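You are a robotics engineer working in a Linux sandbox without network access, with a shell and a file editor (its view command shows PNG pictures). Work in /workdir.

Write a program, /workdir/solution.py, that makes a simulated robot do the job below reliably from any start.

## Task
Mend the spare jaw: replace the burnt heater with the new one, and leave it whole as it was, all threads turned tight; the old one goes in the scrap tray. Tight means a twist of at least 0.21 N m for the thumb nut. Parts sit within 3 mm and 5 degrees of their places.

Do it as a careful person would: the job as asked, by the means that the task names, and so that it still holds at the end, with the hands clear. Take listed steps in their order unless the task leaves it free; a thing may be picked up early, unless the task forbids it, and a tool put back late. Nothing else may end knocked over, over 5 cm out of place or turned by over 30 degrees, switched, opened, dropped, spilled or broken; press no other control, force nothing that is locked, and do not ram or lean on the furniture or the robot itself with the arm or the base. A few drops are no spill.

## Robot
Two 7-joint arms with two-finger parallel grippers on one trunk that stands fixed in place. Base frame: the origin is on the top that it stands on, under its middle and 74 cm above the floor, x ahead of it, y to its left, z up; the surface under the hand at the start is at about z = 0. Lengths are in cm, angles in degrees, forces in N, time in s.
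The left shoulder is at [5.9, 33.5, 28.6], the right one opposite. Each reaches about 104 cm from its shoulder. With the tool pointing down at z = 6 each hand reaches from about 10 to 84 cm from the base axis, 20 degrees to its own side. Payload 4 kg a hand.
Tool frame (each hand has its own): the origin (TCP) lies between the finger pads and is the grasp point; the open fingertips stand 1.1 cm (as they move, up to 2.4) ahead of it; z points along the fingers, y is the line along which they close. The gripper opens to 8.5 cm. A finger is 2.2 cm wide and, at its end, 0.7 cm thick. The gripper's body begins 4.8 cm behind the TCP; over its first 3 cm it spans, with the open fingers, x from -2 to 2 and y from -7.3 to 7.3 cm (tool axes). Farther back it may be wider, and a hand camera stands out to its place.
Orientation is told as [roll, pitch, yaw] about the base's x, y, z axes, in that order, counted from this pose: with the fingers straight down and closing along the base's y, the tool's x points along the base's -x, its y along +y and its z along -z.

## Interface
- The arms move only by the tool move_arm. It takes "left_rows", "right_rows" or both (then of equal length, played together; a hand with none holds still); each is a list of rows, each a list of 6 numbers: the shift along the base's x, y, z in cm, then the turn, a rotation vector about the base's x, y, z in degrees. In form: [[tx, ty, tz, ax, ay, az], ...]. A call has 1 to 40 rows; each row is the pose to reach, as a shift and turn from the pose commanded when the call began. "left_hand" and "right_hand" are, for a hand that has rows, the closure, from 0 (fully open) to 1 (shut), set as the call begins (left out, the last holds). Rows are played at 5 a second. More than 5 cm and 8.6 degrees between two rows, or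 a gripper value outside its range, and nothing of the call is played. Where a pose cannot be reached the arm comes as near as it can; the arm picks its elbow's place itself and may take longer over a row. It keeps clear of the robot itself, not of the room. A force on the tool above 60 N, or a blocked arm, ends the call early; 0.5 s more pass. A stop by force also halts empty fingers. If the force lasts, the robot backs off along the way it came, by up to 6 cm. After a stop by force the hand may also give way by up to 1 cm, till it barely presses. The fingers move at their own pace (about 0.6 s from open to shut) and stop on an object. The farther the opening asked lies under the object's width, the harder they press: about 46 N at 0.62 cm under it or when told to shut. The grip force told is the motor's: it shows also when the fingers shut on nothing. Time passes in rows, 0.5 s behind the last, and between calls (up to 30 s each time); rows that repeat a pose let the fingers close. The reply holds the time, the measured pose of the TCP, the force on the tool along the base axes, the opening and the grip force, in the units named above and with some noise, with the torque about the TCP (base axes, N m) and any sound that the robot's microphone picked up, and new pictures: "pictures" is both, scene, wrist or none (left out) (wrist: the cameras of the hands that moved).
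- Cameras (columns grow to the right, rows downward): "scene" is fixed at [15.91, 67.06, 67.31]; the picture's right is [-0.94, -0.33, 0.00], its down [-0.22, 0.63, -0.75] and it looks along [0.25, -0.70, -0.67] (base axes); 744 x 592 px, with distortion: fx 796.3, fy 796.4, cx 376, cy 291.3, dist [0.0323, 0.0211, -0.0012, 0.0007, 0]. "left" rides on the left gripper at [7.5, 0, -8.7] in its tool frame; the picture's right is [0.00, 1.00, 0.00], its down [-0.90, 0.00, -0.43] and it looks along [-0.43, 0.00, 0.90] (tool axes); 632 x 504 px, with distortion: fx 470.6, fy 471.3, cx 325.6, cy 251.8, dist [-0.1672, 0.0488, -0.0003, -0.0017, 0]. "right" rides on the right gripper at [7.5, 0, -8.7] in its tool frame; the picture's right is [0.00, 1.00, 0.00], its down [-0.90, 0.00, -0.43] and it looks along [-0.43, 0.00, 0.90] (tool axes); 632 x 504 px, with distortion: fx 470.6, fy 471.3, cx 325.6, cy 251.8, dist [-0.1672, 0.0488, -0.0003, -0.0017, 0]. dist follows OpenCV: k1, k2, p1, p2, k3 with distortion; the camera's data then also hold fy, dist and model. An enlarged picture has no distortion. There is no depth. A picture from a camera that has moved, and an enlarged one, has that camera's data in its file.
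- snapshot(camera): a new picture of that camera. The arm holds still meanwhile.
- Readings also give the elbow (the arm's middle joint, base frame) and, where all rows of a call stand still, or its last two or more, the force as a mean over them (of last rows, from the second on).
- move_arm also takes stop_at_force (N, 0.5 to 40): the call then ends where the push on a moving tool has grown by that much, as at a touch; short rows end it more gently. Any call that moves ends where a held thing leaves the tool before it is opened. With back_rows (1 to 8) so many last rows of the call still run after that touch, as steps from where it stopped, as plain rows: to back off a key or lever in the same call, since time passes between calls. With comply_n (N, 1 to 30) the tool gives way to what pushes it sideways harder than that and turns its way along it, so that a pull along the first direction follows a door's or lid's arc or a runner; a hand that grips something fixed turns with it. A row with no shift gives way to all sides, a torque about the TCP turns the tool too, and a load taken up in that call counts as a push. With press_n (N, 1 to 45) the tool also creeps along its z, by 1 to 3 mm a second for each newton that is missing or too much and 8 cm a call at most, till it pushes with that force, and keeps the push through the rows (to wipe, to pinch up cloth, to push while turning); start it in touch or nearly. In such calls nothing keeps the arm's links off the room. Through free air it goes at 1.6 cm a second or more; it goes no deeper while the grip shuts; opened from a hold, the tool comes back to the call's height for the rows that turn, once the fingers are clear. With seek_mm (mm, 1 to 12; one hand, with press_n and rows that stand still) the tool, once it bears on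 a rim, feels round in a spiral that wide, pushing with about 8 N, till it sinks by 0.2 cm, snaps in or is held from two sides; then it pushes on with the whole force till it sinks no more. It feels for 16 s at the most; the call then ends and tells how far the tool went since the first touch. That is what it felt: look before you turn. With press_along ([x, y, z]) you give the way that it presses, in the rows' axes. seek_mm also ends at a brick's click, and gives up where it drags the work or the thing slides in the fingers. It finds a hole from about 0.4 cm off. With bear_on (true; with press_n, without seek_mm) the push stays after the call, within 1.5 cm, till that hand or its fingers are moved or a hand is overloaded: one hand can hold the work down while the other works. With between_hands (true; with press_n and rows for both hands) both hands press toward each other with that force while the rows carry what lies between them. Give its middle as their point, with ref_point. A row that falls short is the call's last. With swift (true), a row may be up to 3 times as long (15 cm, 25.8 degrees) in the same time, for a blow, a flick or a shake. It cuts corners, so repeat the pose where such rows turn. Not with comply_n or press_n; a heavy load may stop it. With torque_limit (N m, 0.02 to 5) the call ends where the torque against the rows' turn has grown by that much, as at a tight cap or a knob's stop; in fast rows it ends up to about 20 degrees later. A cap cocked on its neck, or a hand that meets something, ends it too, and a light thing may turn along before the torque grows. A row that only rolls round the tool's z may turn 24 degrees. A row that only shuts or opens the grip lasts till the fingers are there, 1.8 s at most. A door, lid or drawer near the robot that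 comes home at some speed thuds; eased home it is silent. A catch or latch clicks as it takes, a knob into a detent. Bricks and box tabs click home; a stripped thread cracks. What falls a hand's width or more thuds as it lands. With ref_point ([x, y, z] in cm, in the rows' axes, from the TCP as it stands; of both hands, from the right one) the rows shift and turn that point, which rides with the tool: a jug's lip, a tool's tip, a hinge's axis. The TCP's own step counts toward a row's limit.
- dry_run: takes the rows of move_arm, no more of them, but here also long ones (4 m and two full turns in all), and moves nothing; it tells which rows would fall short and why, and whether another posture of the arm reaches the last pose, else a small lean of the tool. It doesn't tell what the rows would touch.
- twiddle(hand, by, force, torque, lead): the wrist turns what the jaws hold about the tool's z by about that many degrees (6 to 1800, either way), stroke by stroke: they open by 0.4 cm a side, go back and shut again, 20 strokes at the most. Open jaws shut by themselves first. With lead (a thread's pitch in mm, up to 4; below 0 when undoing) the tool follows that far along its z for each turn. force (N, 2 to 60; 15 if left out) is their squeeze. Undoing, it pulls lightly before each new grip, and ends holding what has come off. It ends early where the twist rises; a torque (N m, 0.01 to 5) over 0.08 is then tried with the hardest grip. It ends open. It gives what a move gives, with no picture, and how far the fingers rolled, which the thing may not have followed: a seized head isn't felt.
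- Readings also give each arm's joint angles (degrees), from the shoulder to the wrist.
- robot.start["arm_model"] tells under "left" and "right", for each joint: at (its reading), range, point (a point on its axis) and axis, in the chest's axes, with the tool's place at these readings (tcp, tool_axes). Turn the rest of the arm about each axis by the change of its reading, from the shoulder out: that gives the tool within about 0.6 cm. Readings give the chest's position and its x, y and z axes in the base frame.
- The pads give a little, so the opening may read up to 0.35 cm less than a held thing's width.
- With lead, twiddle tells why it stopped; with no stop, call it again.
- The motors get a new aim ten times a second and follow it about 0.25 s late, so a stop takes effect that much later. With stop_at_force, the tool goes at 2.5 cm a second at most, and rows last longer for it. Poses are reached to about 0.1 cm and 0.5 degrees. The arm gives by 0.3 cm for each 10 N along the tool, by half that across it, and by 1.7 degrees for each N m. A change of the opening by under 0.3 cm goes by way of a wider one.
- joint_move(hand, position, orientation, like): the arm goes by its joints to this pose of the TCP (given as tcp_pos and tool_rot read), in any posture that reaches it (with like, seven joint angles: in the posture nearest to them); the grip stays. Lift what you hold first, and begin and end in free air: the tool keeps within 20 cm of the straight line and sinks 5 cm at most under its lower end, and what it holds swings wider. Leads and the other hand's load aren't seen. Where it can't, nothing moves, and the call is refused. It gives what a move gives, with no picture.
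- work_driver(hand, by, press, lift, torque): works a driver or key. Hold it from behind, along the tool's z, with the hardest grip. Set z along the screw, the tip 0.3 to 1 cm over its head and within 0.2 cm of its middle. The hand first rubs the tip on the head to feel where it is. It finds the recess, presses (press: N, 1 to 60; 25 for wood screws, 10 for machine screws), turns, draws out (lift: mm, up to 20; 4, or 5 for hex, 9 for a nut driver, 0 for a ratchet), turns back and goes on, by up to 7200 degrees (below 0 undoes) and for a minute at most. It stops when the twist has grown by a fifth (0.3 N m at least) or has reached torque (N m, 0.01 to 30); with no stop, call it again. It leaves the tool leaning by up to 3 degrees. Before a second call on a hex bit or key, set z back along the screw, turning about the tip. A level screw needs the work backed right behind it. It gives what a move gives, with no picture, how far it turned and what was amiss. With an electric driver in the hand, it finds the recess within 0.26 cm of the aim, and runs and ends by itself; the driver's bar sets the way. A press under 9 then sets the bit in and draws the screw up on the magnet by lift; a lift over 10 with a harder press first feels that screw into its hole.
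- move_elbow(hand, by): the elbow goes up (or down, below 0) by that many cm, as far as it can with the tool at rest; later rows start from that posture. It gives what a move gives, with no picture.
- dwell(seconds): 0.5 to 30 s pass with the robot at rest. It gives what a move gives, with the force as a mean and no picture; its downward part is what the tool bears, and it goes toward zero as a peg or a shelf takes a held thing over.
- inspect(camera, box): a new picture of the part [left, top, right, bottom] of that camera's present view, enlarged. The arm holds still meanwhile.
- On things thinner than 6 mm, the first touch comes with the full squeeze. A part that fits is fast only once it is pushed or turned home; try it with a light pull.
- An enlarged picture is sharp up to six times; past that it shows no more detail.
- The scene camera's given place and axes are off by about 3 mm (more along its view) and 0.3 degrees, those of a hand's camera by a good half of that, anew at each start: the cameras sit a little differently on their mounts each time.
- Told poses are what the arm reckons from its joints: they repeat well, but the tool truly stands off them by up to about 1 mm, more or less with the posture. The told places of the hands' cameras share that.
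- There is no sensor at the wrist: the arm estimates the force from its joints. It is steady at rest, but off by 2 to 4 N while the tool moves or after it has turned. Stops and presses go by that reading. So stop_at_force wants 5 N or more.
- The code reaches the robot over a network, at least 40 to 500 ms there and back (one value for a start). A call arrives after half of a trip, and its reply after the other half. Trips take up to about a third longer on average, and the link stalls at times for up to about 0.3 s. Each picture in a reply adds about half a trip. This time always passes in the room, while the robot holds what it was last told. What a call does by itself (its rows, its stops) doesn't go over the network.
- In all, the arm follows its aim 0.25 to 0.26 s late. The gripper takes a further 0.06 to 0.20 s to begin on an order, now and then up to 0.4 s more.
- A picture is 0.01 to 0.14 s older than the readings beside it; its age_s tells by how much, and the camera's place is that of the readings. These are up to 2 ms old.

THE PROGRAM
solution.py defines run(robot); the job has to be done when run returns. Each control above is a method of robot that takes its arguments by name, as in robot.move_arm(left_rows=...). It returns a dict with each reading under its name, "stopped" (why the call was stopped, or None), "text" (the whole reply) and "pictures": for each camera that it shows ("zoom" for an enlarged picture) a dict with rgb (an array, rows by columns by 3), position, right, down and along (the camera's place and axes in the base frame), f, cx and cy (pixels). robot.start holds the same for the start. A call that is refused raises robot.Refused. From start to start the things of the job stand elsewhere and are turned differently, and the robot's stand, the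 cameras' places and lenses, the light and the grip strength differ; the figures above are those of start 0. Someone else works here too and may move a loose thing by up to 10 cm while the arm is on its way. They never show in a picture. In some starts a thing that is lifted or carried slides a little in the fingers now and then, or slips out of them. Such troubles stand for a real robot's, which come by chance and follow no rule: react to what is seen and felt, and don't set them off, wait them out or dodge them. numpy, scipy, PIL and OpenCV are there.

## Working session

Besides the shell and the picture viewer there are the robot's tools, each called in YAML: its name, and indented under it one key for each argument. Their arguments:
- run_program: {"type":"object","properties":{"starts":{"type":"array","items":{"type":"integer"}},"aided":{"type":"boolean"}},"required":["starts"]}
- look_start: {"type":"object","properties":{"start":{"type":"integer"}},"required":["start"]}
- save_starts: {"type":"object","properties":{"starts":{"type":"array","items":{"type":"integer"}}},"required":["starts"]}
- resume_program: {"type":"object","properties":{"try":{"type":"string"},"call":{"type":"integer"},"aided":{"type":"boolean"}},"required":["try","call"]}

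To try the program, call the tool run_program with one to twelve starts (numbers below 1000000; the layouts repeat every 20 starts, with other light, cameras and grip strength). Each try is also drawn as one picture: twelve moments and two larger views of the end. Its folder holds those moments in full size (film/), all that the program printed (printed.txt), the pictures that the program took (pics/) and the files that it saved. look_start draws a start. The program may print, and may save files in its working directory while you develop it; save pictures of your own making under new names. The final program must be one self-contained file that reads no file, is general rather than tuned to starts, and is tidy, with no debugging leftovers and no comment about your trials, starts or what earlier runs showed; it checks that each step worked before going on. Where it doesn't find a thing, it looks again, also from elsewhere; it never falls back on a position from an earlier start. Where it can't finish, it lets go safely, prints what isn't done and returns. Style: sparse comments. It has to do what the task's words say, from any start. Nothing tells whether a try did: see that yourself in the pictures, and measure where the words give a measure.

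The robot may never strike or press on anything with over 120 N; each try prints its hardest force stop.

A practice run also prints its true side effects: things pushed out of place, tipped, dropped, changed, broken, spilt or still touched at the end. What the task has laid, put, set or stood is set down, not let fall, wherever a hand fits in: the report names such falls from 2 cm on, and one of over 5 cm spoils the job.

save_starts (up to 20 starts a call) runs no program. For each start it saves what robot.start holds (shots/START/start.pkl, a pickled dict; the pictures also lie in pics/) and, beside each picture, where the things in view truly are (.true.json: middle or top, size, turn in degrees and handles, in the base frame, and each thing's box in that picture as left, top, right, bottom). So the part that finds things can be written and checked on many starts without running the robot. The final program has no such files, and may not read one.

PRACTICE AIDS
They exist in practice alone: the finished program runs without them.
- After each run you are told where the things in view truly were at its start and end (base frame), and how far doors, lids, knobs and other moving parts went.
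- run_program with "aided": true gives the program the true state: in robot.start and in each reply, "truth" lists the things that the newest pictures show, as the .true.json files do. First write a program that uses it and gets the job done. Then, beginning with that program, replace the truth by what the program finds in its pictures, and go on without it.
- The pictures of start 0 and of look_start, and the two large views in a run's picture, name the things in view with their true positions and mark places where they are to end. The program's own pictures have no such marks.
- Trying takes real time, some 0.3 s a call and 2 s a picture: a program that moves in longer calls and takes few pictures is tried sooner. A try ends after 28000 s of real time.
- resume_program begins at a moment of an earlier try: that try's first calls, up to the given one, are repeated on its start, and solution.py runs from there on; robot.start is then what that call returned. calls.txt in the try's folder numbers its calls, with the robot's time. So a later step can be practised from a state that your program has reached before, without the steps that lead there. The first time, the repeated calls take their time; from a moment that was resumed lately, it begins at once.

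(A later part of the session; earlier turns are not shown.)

```bash
cd /workdir; cat src/plan.py src/kin.py; ls runs | tail -20; ls runs/025_start811 runs/025_start811/pics | head -30; cat dev/drops.py dev/trace.py dev/pre.py dev/lib.py
```

```text
TIP = 2.35
CARRY = 12.4
HIGH = 38.0
WIDE = 8.6
CAMERA = np.array([7.5, 0.0, -8.8])
PARKED = np.array([0.0, -20.0, 0.0, 75.0, 0.0, 60.0, 90.0])
POLE = np.c_[np.linspace([-0.5, 0, 13], [-22, 0, 92], 20), np.full(20, 3.0)]
SPHERES = [2, 10, 5, 8]
LEAST_GAP = np.repeat([0.0, -0.15, 0.5, 0.5], SPHERES)
WANTED_GAP = np.repeat([1.6, 0.8, 3.5, 3.5], SPHERES)


def hand_spheres(opening, load):
    """Spheres (x, y, z, radius) in the tool's frame: the two ends of the load, the fingers and the body."""
    finger = [(x, 0.35, TIP - 0.4, 0.4) for x in (-0.7, 0.7)] + [(x, 0.7, 0.3, 0.75) for x in (-0.4, 0.4)]
    finger += [(0, 1.2, -1.5, 1.5)]
    fingers = [(x, side * (opening / 2 + y), z, radius) for x, y, z, radius in finger for side in (-1, 1)]
    body = [(0, y, -6.8, 2.4) for y in (-5, 0, 5)] + [(-0.8, 0, -11, 4.6), (7.5, 0, -10.8, 3.0)]
    return np.array([(*end, 0.8) for end in load] + fingers + body)


def link_centres(points):
    return np.concatenate([points[:, 2:7], (points[:, [2, 3, 5]] + points[:, [3, 4, 6]]) / 2], 1)


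@dataclass
class Plan:
    """A route of hand poses. With a posture, the arm swings into it first."""
    cost: float
    arm: "Arm"
    posture: np.ndarray
    route: np.ndarray
    index: int


class Planner:
    """Picks, out of many routes, those that one arm can follow with room to spare."""

    def __init__(self, joints, other, sign, room):
        self.joints, self.sign, self.room = joints, sign, room
        self.shoulder = joints.points[0, :2]
        self.failures = []
        parked = other.frames(PARKED[None])[0]
        bases = [(*arm.points[0, :2], z, 6.0) for arm in (joints, other) for z in (4, 12, 20, 28)]
        self.body = np.vstack([POLE, bases, np.c_[link_centres(parked)[0], np.full(8, 6.0)], [*parked[0, 7], 10.0]])

    def azimuth(self, poses):
        away = poses[..., :2] - self.shoulder
        return np.degrees(np.arctan2(away[..., 1], away[..., 0]))

    def off_middle(self, poses):
        """How far the hand is turned from the middle of its wrist's range."""
        return poses[..., 3] - self.azimuth(poses) - 180

    def unwind(self, routes):
        """Shift the yaws by full turns into the wrist's range; a turn on the spot keeps its size and sense."""
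        routes = np.array(routes, float)
        shifts = wrap(self.off_middle(routes)) - self.off_middle(routes)
        for i in range(1, routes.shape[1]):
            on_the_spot = (routes[:, i, :2] == routes[:, i - 1, :2]).all(1)
            shifts[on_the_spot, i] = shifts[on_the_spot, i - 1]
        routes[..., 3] += shifts
        return routes

    def ready(self, poses):
        """High poses in front of the robot, from which these poses can be approached."""
        reach = np.clip(np.linalg.norm(poses[:, :2] - self.shoulder, axis=1), 32, 46)
        azimuth = np.clip(self.azimuth(poses), -55, 55)
        place = self.shoulder + reach[:, None] * np.c_[cos(azimuth), sin(azimuth)]
        return pose_at(np.c_[place, poses[:, 3]], HIGH)

    def postures(self, poses, swivel):
        q = np.tile([0.0, 30, 0, 90, 0, 60, 0], (len(poses), 1))
        q[:, 0], q[:, 6] = -self.sign * self.azimuth(poses), -self.sign * self.off_middle(poses)
        rot = tool_axes(poses[:, 3], poses[:, 4])
        for share in np.minimum(np.arange(12) / 6, 1):
            q[:, 2] = swivel * share
            q, _ = self.joints.step(q, poses[:, :3], rot, np.array([1.0, 1, 0, 1, 1, 1, 1]))
        return q

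    def clearance(self, q, tcp, rot, hands, spared):
        """The gap round each sphere of the hand and the arm. The load counts only when it is over the jaw's height."""
        centres = tcp[:, None] + hands[..., :3] @ np.swapaxes(rot, 1, 2)
        centres = np.concatenate([centres, link_centres(self.joints.frames(q)[0])], 1)
        floor = tcp[:, 2] + TIP * rot[:, 2, 2] - 1.1 * np.abs(rot[:, 2, 0])
        to_room = self.room.gaps(centres, LEAST_GAP <= 0, floor, spared)
        to_body = cdist(centres.reshape(-1, 3), self.body[:, :3]) - self.body[:, 3]
        gaps = np.minimum(to_room, to_body.min(1).reshape(len(q), -1)) - np.r_[hands[0, :, 3], [5.0] * SPHERES[-1]]
        gaps[:, :2][centres[:, :2, 2] < 9.5] = np.inf
        return gaps

    def risks(self, q, routes, hands, spared):
        """Follow each route from its posture; rate how near it comes to things and to the joints' ends."""
        low, high = self.joints.limits.T
        gaps, margin = np.full((len(q), sum(SPHERES)), np.inf), np.full(len(q), np.inf)
        alive, q = np.arange(len(q)), q.copy()
        for leg in range(routes.shape[1] - 1):
            change = routes[:, leg + 1] - routes[:, leg]
            count = int(np.ceil((np.abs(change[alive]) / [5, 5, 5, 20, 10]).max(initial=0)))
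            for share in np.linspace(0, 1, count + 1)[1:]:
                if not len(alive):
                    break
                poses = routes[alive, leg] + change[alive] * share
                tcp, rot, now = poses[:, :3], tool_axes(poses[:, 3], poses[:, 4]), q[alive]
                for _ in range(3):
                    now, error = self.joints.step(now, tcp, rot)
                q[alive] = now
                slack = np.minimum(now - low, high - now) - [0, 0, 0, 0, 0, 0, 8]
                margin[alive] = np.minimum(margin[alive], np.where(error < 0.3, slack.min(1), -1))
                gaps[alive] = np.minimum(gaps[alive], self.clearance(now, tcp, rot, hands[alive], spared))
                alive = alive[(margin[alive] > 3) & (gaps[alive] > LEAST_GAP).all(1)]
        risk = 2.5 * np.maximum(WANTED_GAP - gaps, 0).sum(1) + 0.5 * np.maximum(20 - margin, 0) + np.abs(q[:, 2]) / 15
        return np.where(np.isin(np.arange(len(q)), alive), risk, np.inf)

    def choose(self, arm, routes, costs, hands, spared, thorough):
        """The best plans for these routes, from where the arm is or, with an empty hand, from a fresh posture.

        The cheapest routes are tried first, till one is good enough. A thorough search tries all, from all postures.
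        """
        routes = self.unwind(routes)
        for pose in self.failures:
            costs = costs + 15 * (np.abs(wrap(routes - pose)) < [1, 1, 1, 20, 8]).all(2).any(1)
        ready, now = self.ready(routes[:, 0]), np.tile(arm.pose, (len(routes), 1))
        entries = [(swivel, ready, ready, 6 + abs(swivel) / 10) for swivel in (0, -40, 40) if thorough or not arm.load]
        if not arm.parked:
            entries.append((np.nan, now, at_height(now, max(arm.pose[2], CARRY)), 0))
        swivels = np.repeat([entry[0] for entry in entries], len(routes))
        paths = np.vstack([np.concatenate([np.stack(entry[1:3], 1), routes], 1) for entry in entries])
        effort = np.abs(np.diff(paths, axis=1)) @ [0.03, 0.03, 0.03, 0.012, 0]
        effort = effort.sum(1) + (np.abs(self.off_middle(paths[:, 2:])).max(1) / 105) ** 4
        effort += np.concatenate([costs + entry[3] for entry in entries])

        order, plans, size = np.argsort(effort)[:5000], [], 5000 if thorough else 32
        while len(order) and not (plans and plans[0].cost < effort[order[0]] + 3 + size / 32):
            batch, order, size = order[:size], order[size:], 2 * size
            fresh = ~np.isnan(swivels[batch])
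            q = np.tile(arm.joints, (len(batch), 1))
            if fresh.any():
                q[fresh] = self.postures(paths[batch[fresh], 0], swivels[batch[fresh]])
            risks = self.risks(q, paths[batch], hands[batch % len(routes)], spared)
            plans += [Plan(effort[i] + risk, arm, posture if anew else None, paths[i, 2:], i % len(routes))
                      for i, risk, posture, anew in zip(batch, risks, q, fresh) if np.isfinite(risk)]
            plans.sort(key=lambda plan: plan.cost)
        return plans
class Joints:
    """The joints of one arm. All methods work on batches of postures."""

    def __init__(self, model, start):
        chest, origin = np.array(start["chest axes"]), np.array(start["chest position"])
        self.zero = np.array(model["at"])
        self.limits = np.array(model["range"])
        self.axes = np.array(model["axis"]) @ chest
        self.axes /= np.linalg.norm(self.axes, axis=1, keepdims=True)
        self.points = np.array(model["point"] + [model["tcp"]]) @ chest + origin
        self.tool = Rotation.from_matrix((np.array(model["tool_axes"]) @ chest).T).as_matrix()
        self.skew = np.cross(np.eye(3), self.axes[:, None])

    def frames(self, q):
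        angles = np.radians(q - self.zero)[:, :, None, None]
        turns = np.eye(3) + np.sin(angles) * self.skew + (1 - np.cos(angles)) * (self.skew @ self.skew)
        rot = np.tile(np.eye(3), (len(q), 1, 1))
        points, axes = [np.tile(self.points[0], (len(q), 1))], []
        for i in range(7):
            axes.append(rot @ self.axes[i])
            rot = rot @ turns[:, i]
            points.append(points[-1] + rot @ (self.points[i + 1] - self.points[i]))
        return np.stack(points, 1), np.stack(axes, 1), rot @ self.tool

    def step(self, q, pos, rot, free=np.ones(7)):
        """One least-motion step towards a pose; also gives how far off the pose was."""
        points, axes, now = self.frames(q)
        lever = np.cross(axes, points[:, 7:] - points[:, :7]) / 30
        jac = np.concatenate([lever, axes], 2) * free[:, None]
        error = np.hstack([(pos - points[:, 7]) / 30, np.radians(turn_between(now, rot))])
        gram = np.swapaxes(jac, 1, 2) @ jac + 1e-4 * np.eye(6)
        move = np.degrees(jac @ np.linalg.solve(gram, error[..., None]))[..., 0]
        move /= np.maximum(1, np.abs(move).max(1, keepdims=True) / 25)
        return q + move, 30 * np.linalg.norm(error, axis=1)


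023_start611
023_start612
023_start614
023_start617
023_start618
024_start700
024_start703
024_start704
025_start800
025_start801
025_start802
025_start803
025_start804
025_start805
025_start807
025_start808
025_start811
025_start813
025_start816
025_start819
runs/025_start811:
calls.txt
film
film.png
pics
printed.txt
solution.py

runs/025_start811/pics:
000_left.json
000_left.png
000_right.json
000_right.png
000_scene.json
000_scene.png
007_scene.json
007_scene.png
011_right.json
011_right.png
015_right.json
015_right.png
018_right.json
018_right.png
023_right.json
023_right.png
030_right.json
030_right.png
033_right.json
033_right.png
037_right.json

_plan = dict(at=None, rng=None)
_play = Arm.play
def _play2(self, poses, opening=None, **options):
    if self.load and _plan['at'] is not None and opening is None and not options:
        k = _plan['at']
        if k < len(poses):
            _plan['at'] = None
            if k: _play(self, poses[:k])
            load, self.load = self.load, None
            rest = poses[k:k + 2]
            print('DROP', load.kind.name, 'from', _f(self.pose))
            try:
                self.call('move_arm', **{self.side + '_rows': self.rows(rest).tolist(), self.side + '_hand': 1 - (self.width + 0.9) / 8.6})
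                self.sync(); _play(self, self.pose[None], 0)
            finally: self.load = load
            raise Mishap('INJECTED')
        _plan['at'] -= len(poses)
    return _play(self, poses, opening, **options)
Arm.play = _play2
Job.tighten = lambda self, part, pose: (self.let_go(part, SEAT, pose), True)[1]
_verify = Job.verify_seat
Job.verify_seat = lambda self, part: _verify(self, part) if part.kind is not NUT else (self.arm.go(at_height(self.arm.pose, 14)), True)[1]
def _work(self, steps):
    rng = np.random.default_rng(int(abs(self.robot.start['right_tcp_pos'][0]) * 1000) + int(np.asarray(self.robot.start['pictures']['scene']['rgb']).sum()) % 1000)
    self.survey(); self.choose_main(); self.measure_jaw(); self.measure_tray()
    print('MOUNT', self.main.side, self.main.mount.tolist(), self.jaw.tolist())
    moves = [([*self.nuts, *self.sleeves, self.bar], BENCH), ([self.burnt], TRAY), ([self.heater], SEAT), ([self.bar, *self.sleeves], SEAT), (self.nuts, SEAT)]
    failed = []
    for parts, goal in moves:
        for part in parts:
            if part in failed or goal == SEAT and any(p.kind in (HEATER, BAR, BAR_ON_EDGE, BURNT) and p.place != ASTRAY and p.place != LOST for p in failed): continue
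            _plan['at'] = int(rng.integers(7, 17) if part.place == SEAT else rng.integers(3, 13))
            t = self.arm.reply['time']
            try: self.bring(part, goal); print('RESULT ok', part.kind.name, goal, '%.0f' % (self.arm.reply['time'] - t), _plan['at'] is None)
            except Mishap as m:
                print('RESULT FAILED', part.kind.name, goal, m); failed.append(part); _plan['at'] = None
                try:
                    self.back_off()
                    if self.arm.load: self.bring(part, BENCH)
                except Mishap: pass
    if not failed: steps.clear()
    _plan['at'] = None
Job.work = _work


import sys, time as _time, traceback
_run = run
def _f(a): return np.round(np.asarray(a, float), 2).tolist()
_seen = set()
def _changes(r):
    new = [str((t['name'][:6], t['centre'], t['yaw'], t['tilt'])) for t in r.get('truth', []) if 'centre' in t and 'leaf' not in t['name']]
    new = [x for x in new if x not in _seen]; _seen.update(new); return 'TRUTH ' + ' '.join(new) if new else ''
class _Proxy:
    def __init__(s, r): s._r, s.start, s.Refused, s.n = r, r.start, r.Refused, 0
    def __getattr__(s, name):
        def call(**kw):
            s.n += 1
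            r = getattr(s._r, name)(**kw)
            side = kw.get('hand') or kw.get('camera') or ('left' if 'left_rows' in kw else 'right')
            known = ('time:', 'left_', 'right_', 'chest ', 'left joints allow', 'right joints allow')
            extra = ' | '.join(l[:260] for l in r['text'].split('\n') if l and not l.startswith(known))
            if name == 'snapshot':
                print('#%d snap' % s.n, side, _changes(r))
            elif name == 'dry_run':
                if 'every row' not in extra: print('#%d DRY' % s.n, extra)
            else:
                g = lambda k: r[side + '_' + k]
                o = {k: v for k, v in kw.items() if not k.endswith('rows') and k not in ('position', 'orientation', 'like', 'hand')}
                print('#%d t%.0f' % (s.n, r['time']), name[:2], side[0], len(kw.get(side + '_rows', [])), {k[-6:]: round(v, 2) for k, v in o.items()} or '', g('tcp_pos'), g('tool_rot'), 'F', g('wrist_force'), 'Mz', g('moment')[2], 'w', g('grip_width'), 'j', [round(x) for x in g('joint angles')], ('!! ' + extra) if extra else '')
            return r
        return call
def _show(v):
    if isinstance(v, Part): return '%s<%s %s>' % (v.kind.name, v.place, None if v.pose is None else _f(v.pose))
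    if isinstance(v, Kind): return v.name
    if isinstance(v, Plan): return 'Plan(%s %.1f %s %s)' % (v.arm.side, v.cost, None if v.posture is None else np.round(v.posture).tolist(), np.round(v.route[:2][-1], 1).tolist())
    if isinstance(v, (str, bool, np.bool_, type(None))): return str(v)
    if isinstance(v, (float, int, np.floating)): return '%.2f' % v
    if isinstance(v, np.ndarray): return str(_f(v)) if v.size < 10 and v.ndim == 1 else '.'
    if isinstance(v, (tuple, list)): return '(' + ' '.join(_show(x) for x in v[:4]) + ')' if not (v and isinstance(v[0], (Plan, View))) else '%d' % len(v)
    return '.'
def _wrap(f, name, before):
    def g(*a, **k):
        if before: print('>>', name, *[_show(x) for x in a if _show(x) != '.'])
        t = _time.process_time(); r = f(*a, **k); t = _time.process_time() - t
        if not before: print('  =', name, *[_show(x) for x in a if _show(x) != '.'], '->', _show(r), '(%.1fs)' % t if t > 0.5 else '')
        return r
    return g
for _n in ('bring', 'find', 'unscrew', 'tighten', 'set_down', 'fit', 'pick', 'close_on'): setattr(Job, _n, _wrap(getattr(Job, _n), _n, True))
for _n in ('approach', 'plan', 'sight', 'verify_seat', 'is_caught'): setattr(Job, _n, _wrap(getattr(Job, _n), _n, False))
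for _n in ('fit_held', 'fit_part', 'calibrate', 'find_jaw', 'find_tray', 'part_candidates', 'locate', 'settle'): globals()[_n] = _wrap(globals()[_n], _n, False)
def run(robot):
    out = sys.stdout; sys.stdout = open('log.txt', 'w', buffering=1)
    try: _run(_Proxy(robot))
    except Exception: traceback.print_exc(file=sys.stdout)
    print('CPU %.0f' % _time.process_time())
    sys.stdout = out
    L = open('log.txt').read().split('\n')
    print(L[-3][:200], '|', L[-2], '|', [l[:60] for l in L if l.startswith(('thumb', 'spacer', 'crimp', 'new h', 'burnt'))][:4])
exec('\n'.join(open('/workdir/'+f).read() for f in ('src/head.py','src/kin.py','src/view.py','src/edges.py','src/things.py','src/find.py','src/room.py','src/plan.py','src/arm.py','src/job.py','dev/lib.py')))
import time
import json, glob, os, pickle, sys, re
from PIL import Image
def load(path):
    d = json.load(open(path[:-4] + '.json')); d['rgb'] = np.array(Image.open(path).convert('RGB')); return d
def truth(n):
    T = {}
    for c in ('scene', 'left', 'right'):
        for t in json.load(open(f'/workdir/shots/{n % 20}/pics/000_{c}.true.json'))['things']: T.setdefault(t['name'], t)
    return T
def jaw_truth(n):
    T = truth(n); t = T['scrap'] if 'crimp bar' not in T else None
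    if t: return np.array([t['top'][0], t['top'][1] + 25, -90.])
    t = T['crimp bar']; return np.array([*t['centre'][:2], t['yaw']])
def tile(ims, cols, out):
    h = max(i.shape[0] for i in ims); w = max(i.shape[1] for i in ims)
    m = np.zeros((h * ((len(ims) + cols - 1) // cols), w * cols, 3), np.uint8)
    for k, i in enumerate(ims):
        i = np.clip(i, 0, 255).astype(np.uint8)
        if i.ndim == 2: i = np.dstack([i] * 3)
        m[k // cols * h:k // cols * h + i.shape[0], k % cols * w:k % cols * w + i.shape[1]] = i
    Image.fromarray(m).save(out)
np.set_printoptions(precision=2, suppress=True, linewidth=170)
```

```bash
cd /workdir; cat dev/cases.py | head -80; cat dev/t_locate.py; cat dev/show.sh dev/pic.py; sed -n 1,5p runs/025_start811/calls.txt; wc -l runs/025_*/calls.txt
```

```text
"""cases(): the awkward landings of runs 018/019 with their wrist views"""
def cases():
    out = []
    for d in sorted(glob.glob('/workdir/runs/018_*') + glob.glob('/workdir/runs/019_*')):
        L = open(d + '/log.txt').read().split('\n')
        files = sorted((f for f in glob.glob(d + '/pics/*.png') if '/000_' not in f), key=lambda f: int(f.split('/')[-1].split('_')[0]))
        k = -1; cur = None; state = {}; who = None; homes = []
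        for l in L:
            if re.match(r'#\d+ snap', l): k += 1
            if l.startswith('MOUNT'):
                side = l.split()[1]; mount, jaw = [np.array(json.loads(x)) for x in re.findall(r'\[[^]]*\]', l)]
            m = re.match(r'>> pick (.*)<on the jaw (\[.*\])>', l) or re.match(r'>> pick (new heater)()', l)
            if m: who = (m[1], m[2]); homes += [who] * (who not in homes)
            if l.startswith('DROP'):
                cur = None; t = eval(l.split(' to ')[1])
                if t: state[who] = t[0]
            if l.startswith('VIEW'):
                name, t = re.match(r'VIEW (.*?) (\[.*)', l).groups(); t = json.loads(t)
                if cur is None:
                    cur = dict(run=d[-3:], name=name, centre=np.array(t[0]), yaw=t[1], tilt=t[2], files=[], mount=mount, jaw=jaw, side=side, others=[(w[0], t) for w, t in state.items() if w != who], index=sum(h[0] == name for h in homes) - 1); out.append(cur)
                cur['files'].append(files[k])
    return out
def views_of(c): return [View(load(f), c['mount'] if c['side'] in f.split('/')[-1] else None, 8.5) for f in c['files']]
exec(''.join(open('/workdir/'+f).read() for f in ('src/head.py','src/kin.py','src/view.py','src/edges.py','src/things.py','src/find.py','src/room.py','dev/lib.py','dev/cases.py')))
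import time
KINDS={k.name:k for k in (NUT,SLEEVE,BAR,HEATER,BURNT)}
def known(c):
    J=c['jaw']; B=jaw_boxes(J)[:3]+tray_boxes(J+axes(J[2])@[25,0,0])+[Box(np.array([-1.8, 0, 0]), (9.5, 2.9), 11.5)]
    order=['new heater','thumb nut','spacer sleeve','crimp bar','burnt heater'].index(c['name'])
    if order<3: B.append(part_box(BAR,pose_at(J,4.9)))
    if order<4: B.append(part_box(BURNT,pose_at(J,4.3)))
    for k,o in ((SLEEVE,2),(NUT,1)):
        for s in (-1,1):
            if order<o or order==o and s==1 and c['index']==0: B.append(part_box(k,pose_at(J+axes(J[2])@[s*STUD,0,0],k.seat)))
    for name,t in c['others']: B.append(Box(np.r_[t[0][:2],t[1]],KINDS[name].half[:2],t[0][2]+1.5))
    return B
def draw(v,k,pose,s):
    rot=axes(*pose[3:]); P=v.project(k.outline((v.position-pose[:3])@rot).points@rot.T+pose[:3]); u=v.project(pose[:3])
    im=cv2.getRectSubPix(v.rgb,(2*s,2*s),tuple(map(float,u))); im=np.clip(cv2.resize(im,(300,300),interpolation=cv2.INTER_CUBIC),0,255).astype(np.uint8).copy()
    for p in (P-u)*150/s+149.5: cv2.circle(im,tuple(int(round(x)) for x in p),0,(255,0,255),-1)
    return im
if __name__=='__main__':
    C=cases(); ims=[]
    for i in map(int,sys.argv[2:]) if sys.argv[2:] else range(int(sys.argv[1][1]),len(C),2):
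      todo=[C[i]]
      if sys.argv[1][0]=='o':
        c=C[i]; me=(c['name'],(c['centre'],c['yaw'],c['tilt']))
        todo=[dict(c,name=n,centre=np.array(t[0]),yaw=t[1],tilt=t[2],others=[x for x in c['others'] if x[1] is not t]+[me],was=c['name']) for n,t in c['others'] if np.linalg.norm(np.array(t[0])-c['centre'])<13]
      for c in todo:
        V=views_of(c); k=KINDS[c['name']]; B=known(dict(c,name=c.get('was',c['name']))); gap=lambda p: np.min([b.distance(p) for b in B],0)
        t=time.process_time(); F=sorted([(*f,v) for v in (k,) for f in locate(V,v,C[i]['centre'][:2]+np.random.default_rng(i).uniform(-3,3,2)*(c is C[i]),14,gap)],key=lambda f:-f[1]); t=time.process_time()-t
        good=[f for f in F if np.linalg.norm(f[0][:3]-c['centre'])<.7]; bad=[f for f in F if np.linalg.norm(f[0][:3]-c['centre'])>=2]
        other=[f for f in F if good and f not in () and np.linalg.norm(f[0][:3]-c['centre'])<2 and (axes(*f[0][3:])[:,2]@axes(*good[0][0][3:])[:,2]<0 or f[2] is not good[0][2])] if k.top else []
        print(i,c['name'][:6],c['centre'],c['yaw'],c['tilt'],'| good',*([(good[0][0]-np.r_[c['centre'],0,0,0]).round(1),'%.2f'%good[0][1],'EDGE'*(good[0][2] is BAR_ON_EDGE)] if good else ['NONE']),*(['flip %.2f'%other[0][1]] if other else []),'| bad',*([bad[0][0].round(0),'%.2f'%bad[0][1]] if bad else []),'%.0fs'%t,flush=True)
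        if F: ims+=[draw(v,F[0][2],F[0][0],40 if k.round else 130) for v in V]+[np.zeros((300,300,3))]*(3-len(V))
    if ims: tile(ims[:24],6,'/tmp/m1.png')
#!/bin/sh
# show.sh run from to [width]
sed -n "$2,$3p" /workdir/runs/$1/log.txt | sed -E "s/ j \[[^]]*\]//; s/ F \[[^]]*\] Mz [-0-9.]*//; s/stopped in row ([0-9]+) \((right|left) hand\): the force on.*/F-stop \1/" | cut -c1-${4:-210}
"""pic.py run callno... -> prints picture files of those snapshot calls"""
import sys,glob,re
d='/workdir/runs/'+sys.argv[1]; L=[int(re.match(r'#(\d+)',l)[1]) for l in open(d+'/log.txt') if re.match(r'#\d+ snap',l)]
files=sorted((f for f in glob.glob(d+'/pics/*.png') if '/000_' not in f),key=lambda f:int(f.split('/')[-1].split('_')[0]))
print(' '.join(files[L.index(int(a))] for a in sys.argv[2:]))
1 1.2 s move_arm
2 2.0 s move_arm
3 5.3 s joint_move
4 10.9 s joint_move
5 10.9 s snapshot
   533 runs/025_start800/calls.txt
   413 runs/025_start801/calls.txt
   413 runs/025_start802/calls.txt
   903 runs/025_start803/calls.txt
   828 runs/025_start804/calls.txt
   666 runs/025_start805/calls.txt
   485 runs/025_start807/calls.txt
   416 runs/025_start808/calls.txt
   555 runs/025_start811/calls.txt
   433 runs/025_start813/calls.txt
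   534 runs/025_start816/calls.txt
   658 runs/025_start819/calls.txt
  6837 total
```

```bash
cd /workdir; for r in 700 703 704; do echo == $r; grep -n -E "^(DROP|RESULT|MOUNT)|>> find|= settle" runs/024_start$r/log.txt | cut -c1-170 | awk 'NR<=75'; done
```

```text
== 700
76:MOUNT right [0.00070684611639123, 0.037498500771741515, -0.017298924320545663, 0.12076602737483452, 0.015466743149733689, 0.053549171636783306] [31.544865050456963, -5
119:DROP thumb nut from [25.21, 1.68, 12.4, 256.42, -0.01]
125:>> find thumb nut<lost [23.79, 1.8, 8.2, 150.01, 0.0]>
159:  = settle thumb nut [6.73, 6.09, 0.77, 31.8, 0.02, -0.0] -> (thumb nut [6.73, 6.09, 0.8, 31.8, 0.0]) 
183:>> find thumb nut<on the bench [31.0, 12.0, 0.8, 210.01, 0.0]>
198:  = settle thumb nut [31.08, 12.05, 0.78, 315.72, 0.57, -0.0] -> (thumb nut [31.08, 12.05, 0.8, 315.72, 0.0]) 
199:RESULT ok thumb nut on the bench 221 True
244:DROP thumb nut from [22.91, -3.67, 12.4, 225.63, 0.01]
250:>> find thumb nut<lost [21.03, -1.95, 8.2, 120.01, 0.0]>
265:  = settle thumb nut [18.82, 0.18, 0.81, 135.92, 179.19, -0.0] -> (thumb nut [18.82, 0.18, 0.81, 135.92, -180.0]) 
289:>> find thumb nut<on the bench [19.0, -2.0, 1.47, 90.01, -90.0]>
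303:  = settle thumb nut [19.0, -2.04, 1.45, 269.85, 89.62, 0.0] -> (thumb nut [19.0, -2.04, 1.47, 269.85, 90.0]) 
332:>> find thumb nut<on the bench [43.0, 2.0, 0.8, 90.01, 0.0]>
386:  = settle thumb nut [43.1, 1.87, 0.71, 84.3, -0.74, 0.0] -> (thumb nut [43.1, 1.87, 0.8, 84.3, 0.0]) 
387:RESULT ok thumb nut on the bench 322 True
409:DROP spacer sleeve from [20.98, 1.98, 9.61, 209.99, 0.04]
416:>> find spacer sleeve<lost [20.92, 2.0, 6.6, 210.01, 0.0]>
431:  = settle spacer sleeve [20.89, 1.87, 0.75, 219.09, 0.0, -0.0] -> (spacer sleeve [20.89, 1.87, 0.8, 219.09, 0.0]) 
455:>> find spacer sleeve<on the bench [21.0, 2.0, 0.8, 210.01, 0.0]>
470:  = settle spacer sleeve [21.03, 2.03, 0.75, 0.49, 0.56, 0.0] -> (spacer sleeve [21.03, 2.03, 0.8, 0.49, 0.0]) 
471:RESULT ok spacer sleeve on the bench 78 True
485:DROP spacer sleeve from [31.56, -11.21, 11.93, 209.98, -0.0]
491:>> find spacer sleeve<lost [31.54, -11.2, 6.6, 210.01, 0.0]>
611:  = settle spacer sleeve [31.55, -11.27, 6.61, 222.92, 4.21, -0.0] -> (spacer sleeve [31.55, -11.27, 6.61, 222.92, 0.0]) 
633:>> find spacer sleeve<on the bench [21.0, -6.0, 0.8, 210.01, 0.0]>
689:  = settle spacer sleeve [21.35, -5.84, 0.73, 0.6, 2.96, -0.0] -> (spacer sleeve [21.35, -5.84, 0.8, 0.6, 0.0]) 
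690:RESULT ok spacer sleeve on the bench 242 True
704:DROP crimp bar from [31.55, -5.01, 10.03, 270.07, 0.0]
711:>> find crimp bar<lost [31.61, -5.0, 4.9, 270.01, 0.0]>
832:>> find crimp bar<lost [31.61, -5.0, 4.9, 270.01, 0.0]>
957:  = settle crimp bar [31.52, -5.03, 5.95, 90.43, 180.14, 2.81] -> (crimp bar [31.52, -5.03, 5.95, 90.43, -180.0]) 
983:>> find crimp bar<on the bench [23.0, 14.0, 7.5, 360.01, -90.0]>
1118:>> find crimp bar<lost [23.0, 14.0, 7.5, 360.01, -90.0]>
1257:>> find crimp bar<lost [23.0, 14.0, 7.5, 360.01, -90.0]>
1396:>> find crimp bar<lost [23.0, 14.0, 7.5, 360.01, -90.0]>
1535:>> find crimp bar<lost [23.0, 14.0, 7.5, 360.01, -90.0]>
1674:>> find crimp bar<lost [23.0, 14.0, 7.5, 360.01, -90.0]>
1813:>> find crimp bar<lost [23.0, 14.0, 7.5, 360.01, -90.0]>
1952:>> find crimp bar<lost [23.0, 14.0, 7.5, 360.01, -90.0]>
2091:>> find crimp bar<lost [23.0, 14.0, 7.5, 360.01, -90.0]>
2230:>> find crimp bar<lost [23.0, 14.0, 7.5, 360.01, -90.0]>
2369:>> find crimp bar<lost [23.0, 14.0, 7.5, 360.01, -90.0]>
2508:>> find crimp bar<lost [23.0, 14.0, 7.5, 360.01, -90.0]>
2646:RESULT FAILED crimp bar on the bench the crimp bar could not be put on the bench
2661:DROP burnt heater from [31.56, -5.01, 10.38, 270.1, 0.0]
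2668:>> find burnt heater<lost [31.54, -5.07, 4.3, 270.01, 0.0]>
2683:  = settle burnt heater [31.48, -5.05, 4.48, 89.86, 0.36, 21.38] -> (burnt heater [31.48, -5.05, 4.48, 89.86, 0.0]) 
2712:RESULT ok burnt heater in the scrap tray 80 True
2738:DROP new heater from [29.67, 9.07, 12.4, 300.73, -0.01]
2744:>> find new heater<lost [30.57, 2.07, 0.8, 331.52, 0.0]>
2784:  = settle new heater [35.62, 17.53, 0.67, 146.13, 0.27, -0.09] -> (new heater [35.62, 17.53, 0.8, 146.13, 0.0]) 
2810:>> find new heater<on the bench [43.0, 14.0, 0.8, 180.01, 0.0]>
2825:  = settle new heater [42.98, 14.04, 0.72, -0.07, 0.14, -0.88] -> (new heater [42.98, 14.04, 0.8, -0.07, 0.0]) 
2861:>> find new heater<lost [31.54, -5.02, 4.3, 270.01, 0.0]>
2994:  = settle new heater [48.84, -22.91, 1.18, 78.63, -1.12, 5.63] -> (new heater [48.84, -22.91, 1.18, 78.63, 0.0]) 
3011:>> find new heater<lost [48.84, -22.91, 1.18, 78.63, 0.0]>
3069:  = settle new heater [31.56, -5.04, 4.33, 90.13, 0.31, 1.14] -> (new heater [31.56, -5.04, 4.33, 90.13, 0.0]) 
3095:>> find new heater<on the bench [41.0, -16.0, 0.8, 270.01, 0.0]>
3110:  = settle new heater [41.04, -16.02, 0.76, 90.03, -0.17, 0.66] -> (new heater [41.04, -16.02, 0.8, 90.03, 0.0]) 
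3148:RESULT ok new heater on the jaw 569 True
3179:DROP spacer sleeve from [31.51, 1.16, 12.38, 209.95, 0.0]
3186:>> find spacer sleeve<lost [31.53, 1.15, 0.8, 210.49, 0.0]>
3397:  = settle spacer sleeve [31.46, 1.14, 4.66, 1.44, 0.28, -0.0] -> (spacer sleeve [31.46, 1.14, 4.66, 1.44, 0.0]) 
3423:>> find spacer sleeve<on the bench [21.0, 2.0, 0.8, 150.01, 0.0]>
3673:  = settle spacer sleeve [21.44, 1.67, 0.77, 285.43, 2.76, -0.0] -> (spacer sleeve [21.44, 1.67, 0.8, 285.43, 0.0]) 
3712:>> find spacer sleeve<lost [31.54, 1.18, 6.6, 300.01, 0.0]>
3923:  = settle spacer sleeve [31.63, 1.15, 4.7, 1.57, -0.01, -0.0] -> (spacer sleeve [31.63, 1.15, 4.7, 1.57, 0.0]) 
3949:>> find spacer sleeve<on the bench [21.0, 2.0, 0.8, 150.01, 0.0]>
4048:  = settle spacer sleeve [21.3, 1.75, 0.74, 177.44, -2.01, -0.0] -> (spacer sleeve [21.3, 1.75, 0.8, 177.44, 0.0]) 
4086:RESULT ok spacer sleeve on the jaw 1178 True
4108:DROP spacer sleeve from [21.36, -5.79, 8.94, 330.56, 0.04]
4114:>> find spacer sleeve<lost [21.44, -5.81, 0.8, 330.6, 0.0]>
4129:  = settle spacer sleeve [21.89, -5.19, 0.76, 203.31, 1.09, -0.0] -> (spacer sleeve [21.89, -5.19, 0.8, 203.31, 0.0]) 
4153:>> find spacer sleeve<on the bench [21.0, 0.0, 0.8, 210.01, 0.0]>
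4168:  = settle spacer sleeve [21.02, 0.08, 0.74, 238.39, -0.12, -0.0] -> (spacer sleeve [21.02, 0.08, 0.8, 238.39, 0.0]) 
== 703
76:MOUNT right [0.08925708729746844, 0.03715179840669425, -0.33562827562187525, 0.06696353572223754, -0.10599359991843961, -0.041145179009309224] [31.380024501174148, 5.0
122:DROP thumb nut from [24.46, 10.42, 12.4, 248.78, 0.01]
128:>> find thumb nut<lost [23.11, 10.28, 8.2, 150.08, 0.0]>
143:  = settle thumb nut [23.94, 10.41, 0.79, 164.5, -0.23, 0.0] -> (thumb nut [23.94, 10.41, 0.8, 164.5, 0.0]) 
158:>> find thumb nut<lost [23.94, 10.41, 0.8, 164.5, 0.0]>
172:  = settle thumb nut [15.09, 12.36, 0.81, 296.08, 2.34, 0.0] -> (thumb nut [15.09, 12.36, 0.81, 296.08, 0.0]) 
197:>> find thumb nut<on the bench [19.0, 8.0, 0.8, 210.08, 0.0]>
212:  = settle thumb nut [18.92, 8.03, 0.79, -6.51, 0.6, 0.0] -> (thumb nut [18.92, 8.03, 0.8, -6.51, 0.0]) 
213:RESULT ok thumb nut on the bench 274 True
259:DROP thumb nut from [26.54, -0.6, 12.4, 271.9, -0.02]
265:>> find thumb nut<lost [25.16, -0.43, 8.2, 150.08, 0.0]>
299:  = settle thumb nut [11.15, 1.79, 0.75, 127.21, 178.41, -0.0] -> (thumb nut [11.15, 1.79, 0.8, 127.21, -180.0]) 
323:>> find thumb nut<on the bench [43.0, -10.0, 1.47, 90.08, -90.0]>
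337:  = settle thumb nut [42.95, -10.01, 1.51, 269.65, 88.87, 0.0] -> (thumb nut [42.95, -10.01, 1.51, 269.65, 90.0]) 
362:>> find thumb nut<on the bench [43.0, -12.0, 0.8, 270.08, 0.0]>
377:  = settle thumb nut [42.98, -11.99, 0.78, -11.57, 0.57, -0.0] -> (thumb nut [42.98, -11.99, 0.8, -11.57, 0.0]) 
378:RESULT ok thumb nut on the bench 339 True
408:RESULT ok spacer sleeve on the bench 38 False
423:DROP spacer sleeve from [24.46, -1.72, 12.4, 210.08, -0.01]
429:>> find spacer sleeve<lost [21.0, -2.0, 6.6, 210.08, 0.0]>
444:  = settle spacer sleeve [21.9, -1.86, 0.75, 220.31, 0.64, -0.0] -> (spacer sleeve [21.9, -1.86, 0.8, 220.31, 0.0]) 
469:>> find spacer sleeve<on the bench [21.0, -2.0, 0.8, 150.08, 0.0]>
483:  = settle spacer sleeve [21.0, -1.98, 0.75, 195.12, 0.08, -0.0] -> (spacer sleeve [21.0, -1.98, 0.8, 195.12, 0.0]) 
484:RESULT ok spacer sleeve on the bench 85 True
498:DROP crimp bar from [31.37, 5.04, 11.0, 269.97, -0.02]
504:>> find crimp bar<lost [31.37, 5.06, 4.9, 270.08, 0.0]>
623:  = settle crimp bar [29.74, 4.75, 4.45, 90.31, 180.59, 61.56] -> (crimp bar [29.74, 4.75, 4.45, 90.31, 0.0]) 
628:>> find crimp bar<lost [29.74, 4.75, 4.45, 90.31, 0.0]>
751:  = settle crimp bar [33.1, 5.35, 5.23, 90.39, 186.71, -94.73] -> (crimp bar [33.1, 5.35, 5.23, 90.39, 6.71]) 
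767:>> find crimp bar<lost [33.1, 5.35, 5.23, 90.39, -173.29]>
911:>> find crimp bar<lost [33.1, 5.35, 5.23, 90.39, -173.29]>
1034:  = settle crimp bar [30.05, 3.75, 6.74, 55.27, 124.72, 51.32] -> (crimp bar [30.05, 3.75, 7.02, 55.27, -55.28]) 
1050:>> find crimp bar<lost [30.05, 3.75, 7.02, 235.27, -124.72]>
1173:  = settle crimp bar [31.22, 5.03, 6.07, 90.17, -0.26, 34.81] -> (crimp bar [31.22, 5.03, 6.07, 90.17, 0.0]) 
1254:RESULT FAILED crimp bar on the bench the crimp bar could not be put on the bench
1357:DROP crimp bar from [38.09, -3.26, 12.4, 215.34, 0.04]
1394:RESULT ok burnt heater in the scrap tray 75 True
1418:DROP new heater from [35.14, 10.04, 12.41, 293.43, 0.02]
1424:>> find new heater<lost [32.68, 6.7, 0.8, 340.07, 0.0]>
1439:  = settle new heater [46.79, 9.47, 0.69, 67.38, 0.02, -2.17] -> (new heater [46.79, 9.47, 0.8, 67.38, 0.0]) 
1464:>> find new heater<on the bench [21.0, 22.0, 0.8, 270.08, 0.0]>
1479:  = settle new heater [20.92, 22.08, 0.75, 89.78, -0.15, -1.77] -> (new heater [20.92, 22.08, 0.8, 89.78, 0.0]) 
1517:RESULT ok new heater on the jaw 143 True
1543:DROP spacer sleeve from [30.61, 14.84, 12.4, 270.05, -0.03]
1549:>> find spacer sleeve<lost [31.35, 11.27, 0.8, 270.08, 0.0]>
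1565:  = settle spacer sleeve [31.71, 16.37, 1.9, 224.64, 89.47, -0.0] -> (spacer sleeve [31.71, 16.37, 1.9, 224.64, -90.0]) 
1595:>> find spacer sleeve<on the bench [41.0, 16.0, 0.8, 90.08, 0.0]>
1609:  = settle spacer sleeve [40.95, 16.06, 0.88, 2.13, 0.27, -0.0] -> (spacer sleeve [40.95, 16.06, 0.88, 2.13, 0.0]) 
1650:RESULT ok spacer sleeve on the jaw 182 True
1672:DROP spacer sleeve from [21.02, -2.01, 10.68, 225.15, 0.0]
1678:>> find spacer sleeve<lost [20.97, -2.04, 0.8, 225.12, 0.0]>
1694:  = settle spacer sleeve [21.0, -1.82, 0.76, 324.35, 0.29, -0.0] -> (spacer sleeve [21.0, -1.82, 0.8, 324.35, 0.0]) 
1718:>> find spacer sleeve<on the bench [21.0, -2.0, 0.8, 150.08, 0.0]>
1732:  = settle spacer sleeve [20.99, -2.02, 0.72, 0.83, 0.26, 0.0] -> (spacer sleeve [20.99, -2.02, 0.8, 0.83, 0.0]) 
1768:RESULT ok spacer sleeve on the jaw 121 True
1789:DROP thumb nut from [19.03, 7.93, 6.95, 263.42, 0.0]
1796:>> find thumb nut<lost [19.03, 7.91, 0.8, 263.49, 0.0]>
1811:  = settle thumb nut [18.95, 7.95, 0.74, -18.02, -0.02, 0.0] -> (thumb nut [18.95, 7.95, 0.8, -18.02, 0.0]) 
1837:>> find thumb nut<on the bench [19.0, 10.0, 0.8, 210.08, 0.0]>
1852:  = settle thumb nut [18.97, 10.04, 0.8, 233.72, 0.83, -0.0] -> (thumb nut [18.97, 10.04, 0.8, 233.72, 0.0]) 
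1890:RESULT ok thumb nut on the jaw 136 True
1913:DROP thumb nut from [43.07, -12.06, 6.97, 318.47, 0.0]
1920:>> find thumb nut<lost [43.05, -12.07, 0.8, 318.43, 0.0]>
1937:  = settle thumb nut [42.47, -12.57, 1.19, 221.32, 45.93, -0.0] -> (thumb nut [42.47, -12.57, 1.61, 221.32, 45.93]) 
1963:>> find thumb nut<on the bench [19.0, 0.0, 0.8, 270.08, 0.0]>
1978:  = settle thumb nut [18.96, -0.17, 0.77, 23.47, 0.73, -0.0] -> (thumb nut [18.96, -0.17, 0.8, 23.47, 0.0]) 
2015:RESULT ok thumb nut on the jaw 150 True
== 704
80:MOUNT right [0.02211429687920901, 0.04994277648028039, -0.011620068660561887, 0.10224231290199773, -0.023722206264861382, -0.0729120314162524] [55.06781751130084, -3.5
136:RESULT ok thumb nut on the bench 156 False
190:>> find thumb nut<lost [58.97, -14.02, 8.2, 119.92, 0.0]>
206:  = settle thumb nut [48.62, -14.75, 0.71, 124.85, 178.72, -0.0] -> (thumb nut [48.62, -14.75, 0.8, 124.85, -180.0]) 
218:DROP thumb nut from [49.19, -15.6, 6.59, 124.87, -42.03]
225:>> find thumb nut<lost [49.21, -15.58, 0.8, 124.85, -180.0]>
239:  = settle thumb nut [49.26, -14.38, 0.69, -9.4, 179.9, -0.0] -> (thumb nut [49.26, -14.38, 0.8, -9.4, -180.0]) 
258:>> find thumb nut<lost [49.26, -14.38, 0.8, 140.6, -180.0]>
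273:  = settle thumb nut [45.72, -23.01, 0.75, -8.57, 181.16, 0.0] -> (thumb nut [45.72, -23.01, 0.8, -8.57, -180.0]) 
297:>> find thumb nut<on the bench [51.0, -18.0, 1.47, 134.92, 90.0]>
312:  = settle thumb nut [51.15, -17.88, 1.42, 134.66, 90.19, -0.0] -> (thumb nut [51.15, -17.88, 1.47, 134.66, 90.0]) 
337:>> find thumb nut<on the bench [57.0, -14.0, 0.8, 119.92, 0.0]>
351:  = settle thumb nut [56.97, -13.94, 0.7, 232.82, 0.1, -0.0] -> (thumb nut [56.97, -13.94, 0.8, 232.82, 0.0]) 
352:RESULT ok thumb nut on the bench 386 True
373:DROP spacer sleeve from [45.0, -14.01, 12.4, 179.91, 0.0]
380:>> find spacer sleeve<lost [45.07, -14.02, 6.6, 239.92, 0.0]>
395:  = settle spacer sleeve [44.71, -14.27, 0.75, -0.43, 2.8, -0.0] -> (spacer sleeve [44.71, -14.27, 0.8, -0.43, 0.0]) 
420:>> find spacer sleeve<on the bench [47.0, -14.0, 0.8, 119.92, 0.0]>
434:  = settle spacer sleeve [47.0, -13.95, 0.68, -0.17, 1.03, -0.0] -> (spacer sleeve [47.0, -13.95, 0.8, -0.17, 0.0]) 
435:RESULT ok spacer sleeve on the bench 95 True
455:DROP spacer sleeve from [63.0, -17.99, 12.39, 179.97, 0.03]
462:>> find spacer sleeve<lost [63.07, -17.99, 6.6, 179.92, 0.0]>
477:  = settle spacer sleeve [63.94, -18.55, 0.69, 156.14, 1.52, 0.0] -> (spacer sleeve [63.94, -18.55, 0.8, 156.14, 0.0]) 
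502:>> find spacer sleeve<on the bench [63.0, -18.0, 0.8, 119.92, 0.0]>
516:  = settle spacer sleeve [62.98, -18.01, 0.73, -2.14, 0.45, -0.0] -> (spacer sleeve [62.98, -18.01, 0.8, -2.14, 0.0]) 
517:RESULT ok spacer sleeve on the bench 89 True
531:DROP crimp bar from [55.07, -3.52, 10.51, 179.97, -0.03]
538:>> find crimp bar<lost [55.0, -3.51, 4.9, 179.92, 0.0]>
725:  = settle crimp bar [79.65, -8.07, 1.61, -0.28, 1.3, 78.44] -> (crimp bar [79.65, -8.07, 1.61, -0.28, 0.0]) 
741:>> find crimp bar<lost [79.65, -8.07, 1.61, 179.72, 0.0]>
916:  = settle crimp bar [54.96, -3.71, 5.65, -0.33, -0.36, 1.76] -> (crimp bar [54.96, -3.71, 5.65, -0.33, 0.0]) 
944:>> find crimp bar<on the bench [43.0, -22.0, 0.9, 179.92, 0.0]>
1117:  = settle crimp bar [43.3, -21.87, 1.55, -0.07, -0.11, 1.06] -> (crimp bar [43.3, -21.87, 1.55, -0.07, 0.0]) 
1142:>> find crimp bar<on the bench [43.0, -22.0, 0.9, 179.92, 0.0]>
1332:  = settle crimp bar [55.92, -1.92, 4.54, -0.61, 3.93, 82.08] -> (crimp bar [55.92, -1.92, 4.54, -0.61, 3.93]) 
1338:>> find crimp bar<lost [55.92, -1.92, 4.54, -0.61, 3.93]>
1376:  = settle crimp bar [42.89, -22.11, 0.73, 0.04, -0.02, -0.08] -> (crimp bar [42.89, -22.11, 0.9, 0.04, 0.0]) 
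1400:>> find crimp bar<on the bench [43.0, -22.0, 0.9, 179.92, 0.0]>
1415:  = settle crimp bar [43.12, -21.93, 0.82, -0.02, 0.04, -0.52] -> (crimp bar [43.12, -21.93, 0.9, -0.02, 0.0]) 
1416:RESULT ok crimp bar on the bench 1787 True
1432:DROP burnt heater from [68.94, -3.57, 12.39, 180.01, 23.99]
1438:>> find burnt heater<lost [76.12, -3.58, 4.3, 179.92, 0.0]>
1458:  = settle burnt heater [67.45, -5.47, 1.38, 35.76, 7.62, 3.95] -> (burnt heater [67.45, -5.47, 1.39, 35.76, 7.62]) 
1486:RESULT ok burnt heater in the scrap tray 119 True
1510:DROP new heater from [45.27, 5.53, 10.7, 161.13, -0.03]
1516:>> find new heater<lost [45.31, 5.52, 0.8, 161.09, 0.0]>
1531:  = settle new heater [45.18, 5.48, 0.69, 163.06, -0.32, -2.85] -> (new heater [45.18, 5.48, 0.8, 163.06, 0.0]) 
1557:>> find new heater<on the bench [43.0, 8.0, 0.8, 179.92, 0.0]>
1572:  = settle new heater [43.06, 8.0, 0.66, -0.13, 0.03, -0.89] -> (new heater [43.06, 8.0, 0.8, -0.13, 0.0]) 
1611:RESULT ok new heater on the jaw 140 True
1636:DROP crimp bar from [43.13, -21.97, 12.42, 179.98, -0.01]
1642:>> find crimp bar<lost [47.08, -15.8, 0.9, 180.01, 0.0]>
1657:  = settle crimp bar [44.61, -19.8, 0.79, -0.04, 0.04, 0.54] -> (crimp bar [44.61, -19.8, 0.9, -0.04, 0.0]) 
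1683:>> find crimp bar<on the bench [49.0, -22.0, 0.9, 179.92, 0.0]>
1698:  = settle crimp bar [49.09, -21.97, 0.79, -0.23, 0.08, 0.18] -> (crimp bar [49.09, -21.97, 0.9, -0.23, 0.0]) 
1736:RESULT ok crimp bar on the jaw 146 True
1758:DROP spacer sleeve from [47.05, -14.01, 10.67, 149.82, 0.0]
1764:>> find spacer sleeve<lost [46.99, -14.05, 0.8, 149.83, 0.0]>
1779:  = settle spacer sleeve [47.05, -12.58, 0.72, -1.1, 0.58, 0.0] -> (spacer sleeve [47.05, -12.58, 0.8, -1.1, 0.0]) 
1804:>> find spacer sleeve<on the bench [47.0, -14.0, 0.8, 119.92, 0.0]>
1818:  = settle spacer sleeve [47.0, -13.98, 0.7, -0.31, 0.81, -0.0] -> (spacer sleeve [47.0, -13.98, 0.8, -0.31, 0.0]) 
1856:RESULT ok spacer sleeve on the jaw 113 True
1877:DROP spacer sleeve from [63.03, -18.03, 10.67, 147.87, 0.02]
1883:>> find spacer sleeve<lost [63.02, -18.03, 0.8, 147.86, 0.0]>
1898:  = settle spacer sleeve [63.81, -18.88, 0.74, 139.85, 0.98, 0.0] -> (spacer sleeve [63.81, -18.88, 0.8, 139.85, 0.0]) 
1922:>> find spacer sleeve<on the bench [63.0, -18.0, 0.8, 119.92, 0.0]>
1937:  = settle spacer sleeve [63.1, -18.06, 0.67, 0.48, 0.72, 0.0] -> (spacer sleeve [63.1, -18.06, 0.8, 0.48, 0.0]) 
1975:RESULT ok spacer sleeve on the jaw 112 True
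2000:DROP thumb nut from [38.3, -3.93, 12.41, 165.75, 0.05]
2006:>> find thumb nut<lost [39.51, -3.85, 0.8, 149.92, 0.0]>
2147:>> find thumb nut<lost [39.51, -3.85, 0.8, 149.92, 0.0]>
2289:  = settle thumb nut [51.29, -6.7, 2.21, 89.68, 116.46, 0.0] -> (thumb nut [51.29, -6.7, 2.21, 89.68, 116.46]) 
2294:>> find thumb nut<lost [51.29, -6.7, 2.21, 89.68, 116.46]>
2419:  = settle thumb nut [55.26, -2.21, 6.56, 89.05, 57.02, -0.0] -> (thumb nut [55.26, -2.21, 6.56, 89.05, 57.02]) 
2434:>> find thumb nut<lost [55.26, -2.21, 6.56, 269.05, -57.02]>
```

```bash
cd /workdir; for r in 800 803 804 805 807 811 813 816 819; do echo == $r; cat runs/025_start$r/printed.txt | cut -c1-200 | head -30; done
```

```text
== 800
new heater: the fingers did not close on it
The jaw is mended.
== 803
new heater: it is no longer in the fingers
new heater: no way to take it was found
new heater: no way to take it was found
new heater: no way to take it was found
thumb nut: it left the fingers
thumb nut: it is no longer in the fingers
The jaw is mended.
== 804
thumb nut: it left the fingers
crimp bar: it left the fingers
crimp bar: the left arm fell short of its goal
crimp bar: no way to take it was found
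The jaw is mended.
== 805
The jaw is mended.
== 807
thumb nut: it left the fingers
The jaw is mended.
== 811
crimp bar: it left the fingers
crimp bar: it is nowhere to be seen
crimp bar: it is nowhere to be seen
crimp bar: it is nowhere to be seen
crimp bar: it is nowhere to be seen
Stopped: the crimp bar could not be put on the bench.
Not done: take the jaw apart; put the burnt heater in the scrap tray; fit the new heater; put the bar and the sleeves back; tighten both thumb nuts.
== 813
The jaw is mended.
== 816
The jaw is mended.
== 819
crimp bar: it left the fingers
crimp bar: something is in the way where it was to be set down
crimp bar: something is in the way where it was to be set down
The jaw is mended.
```

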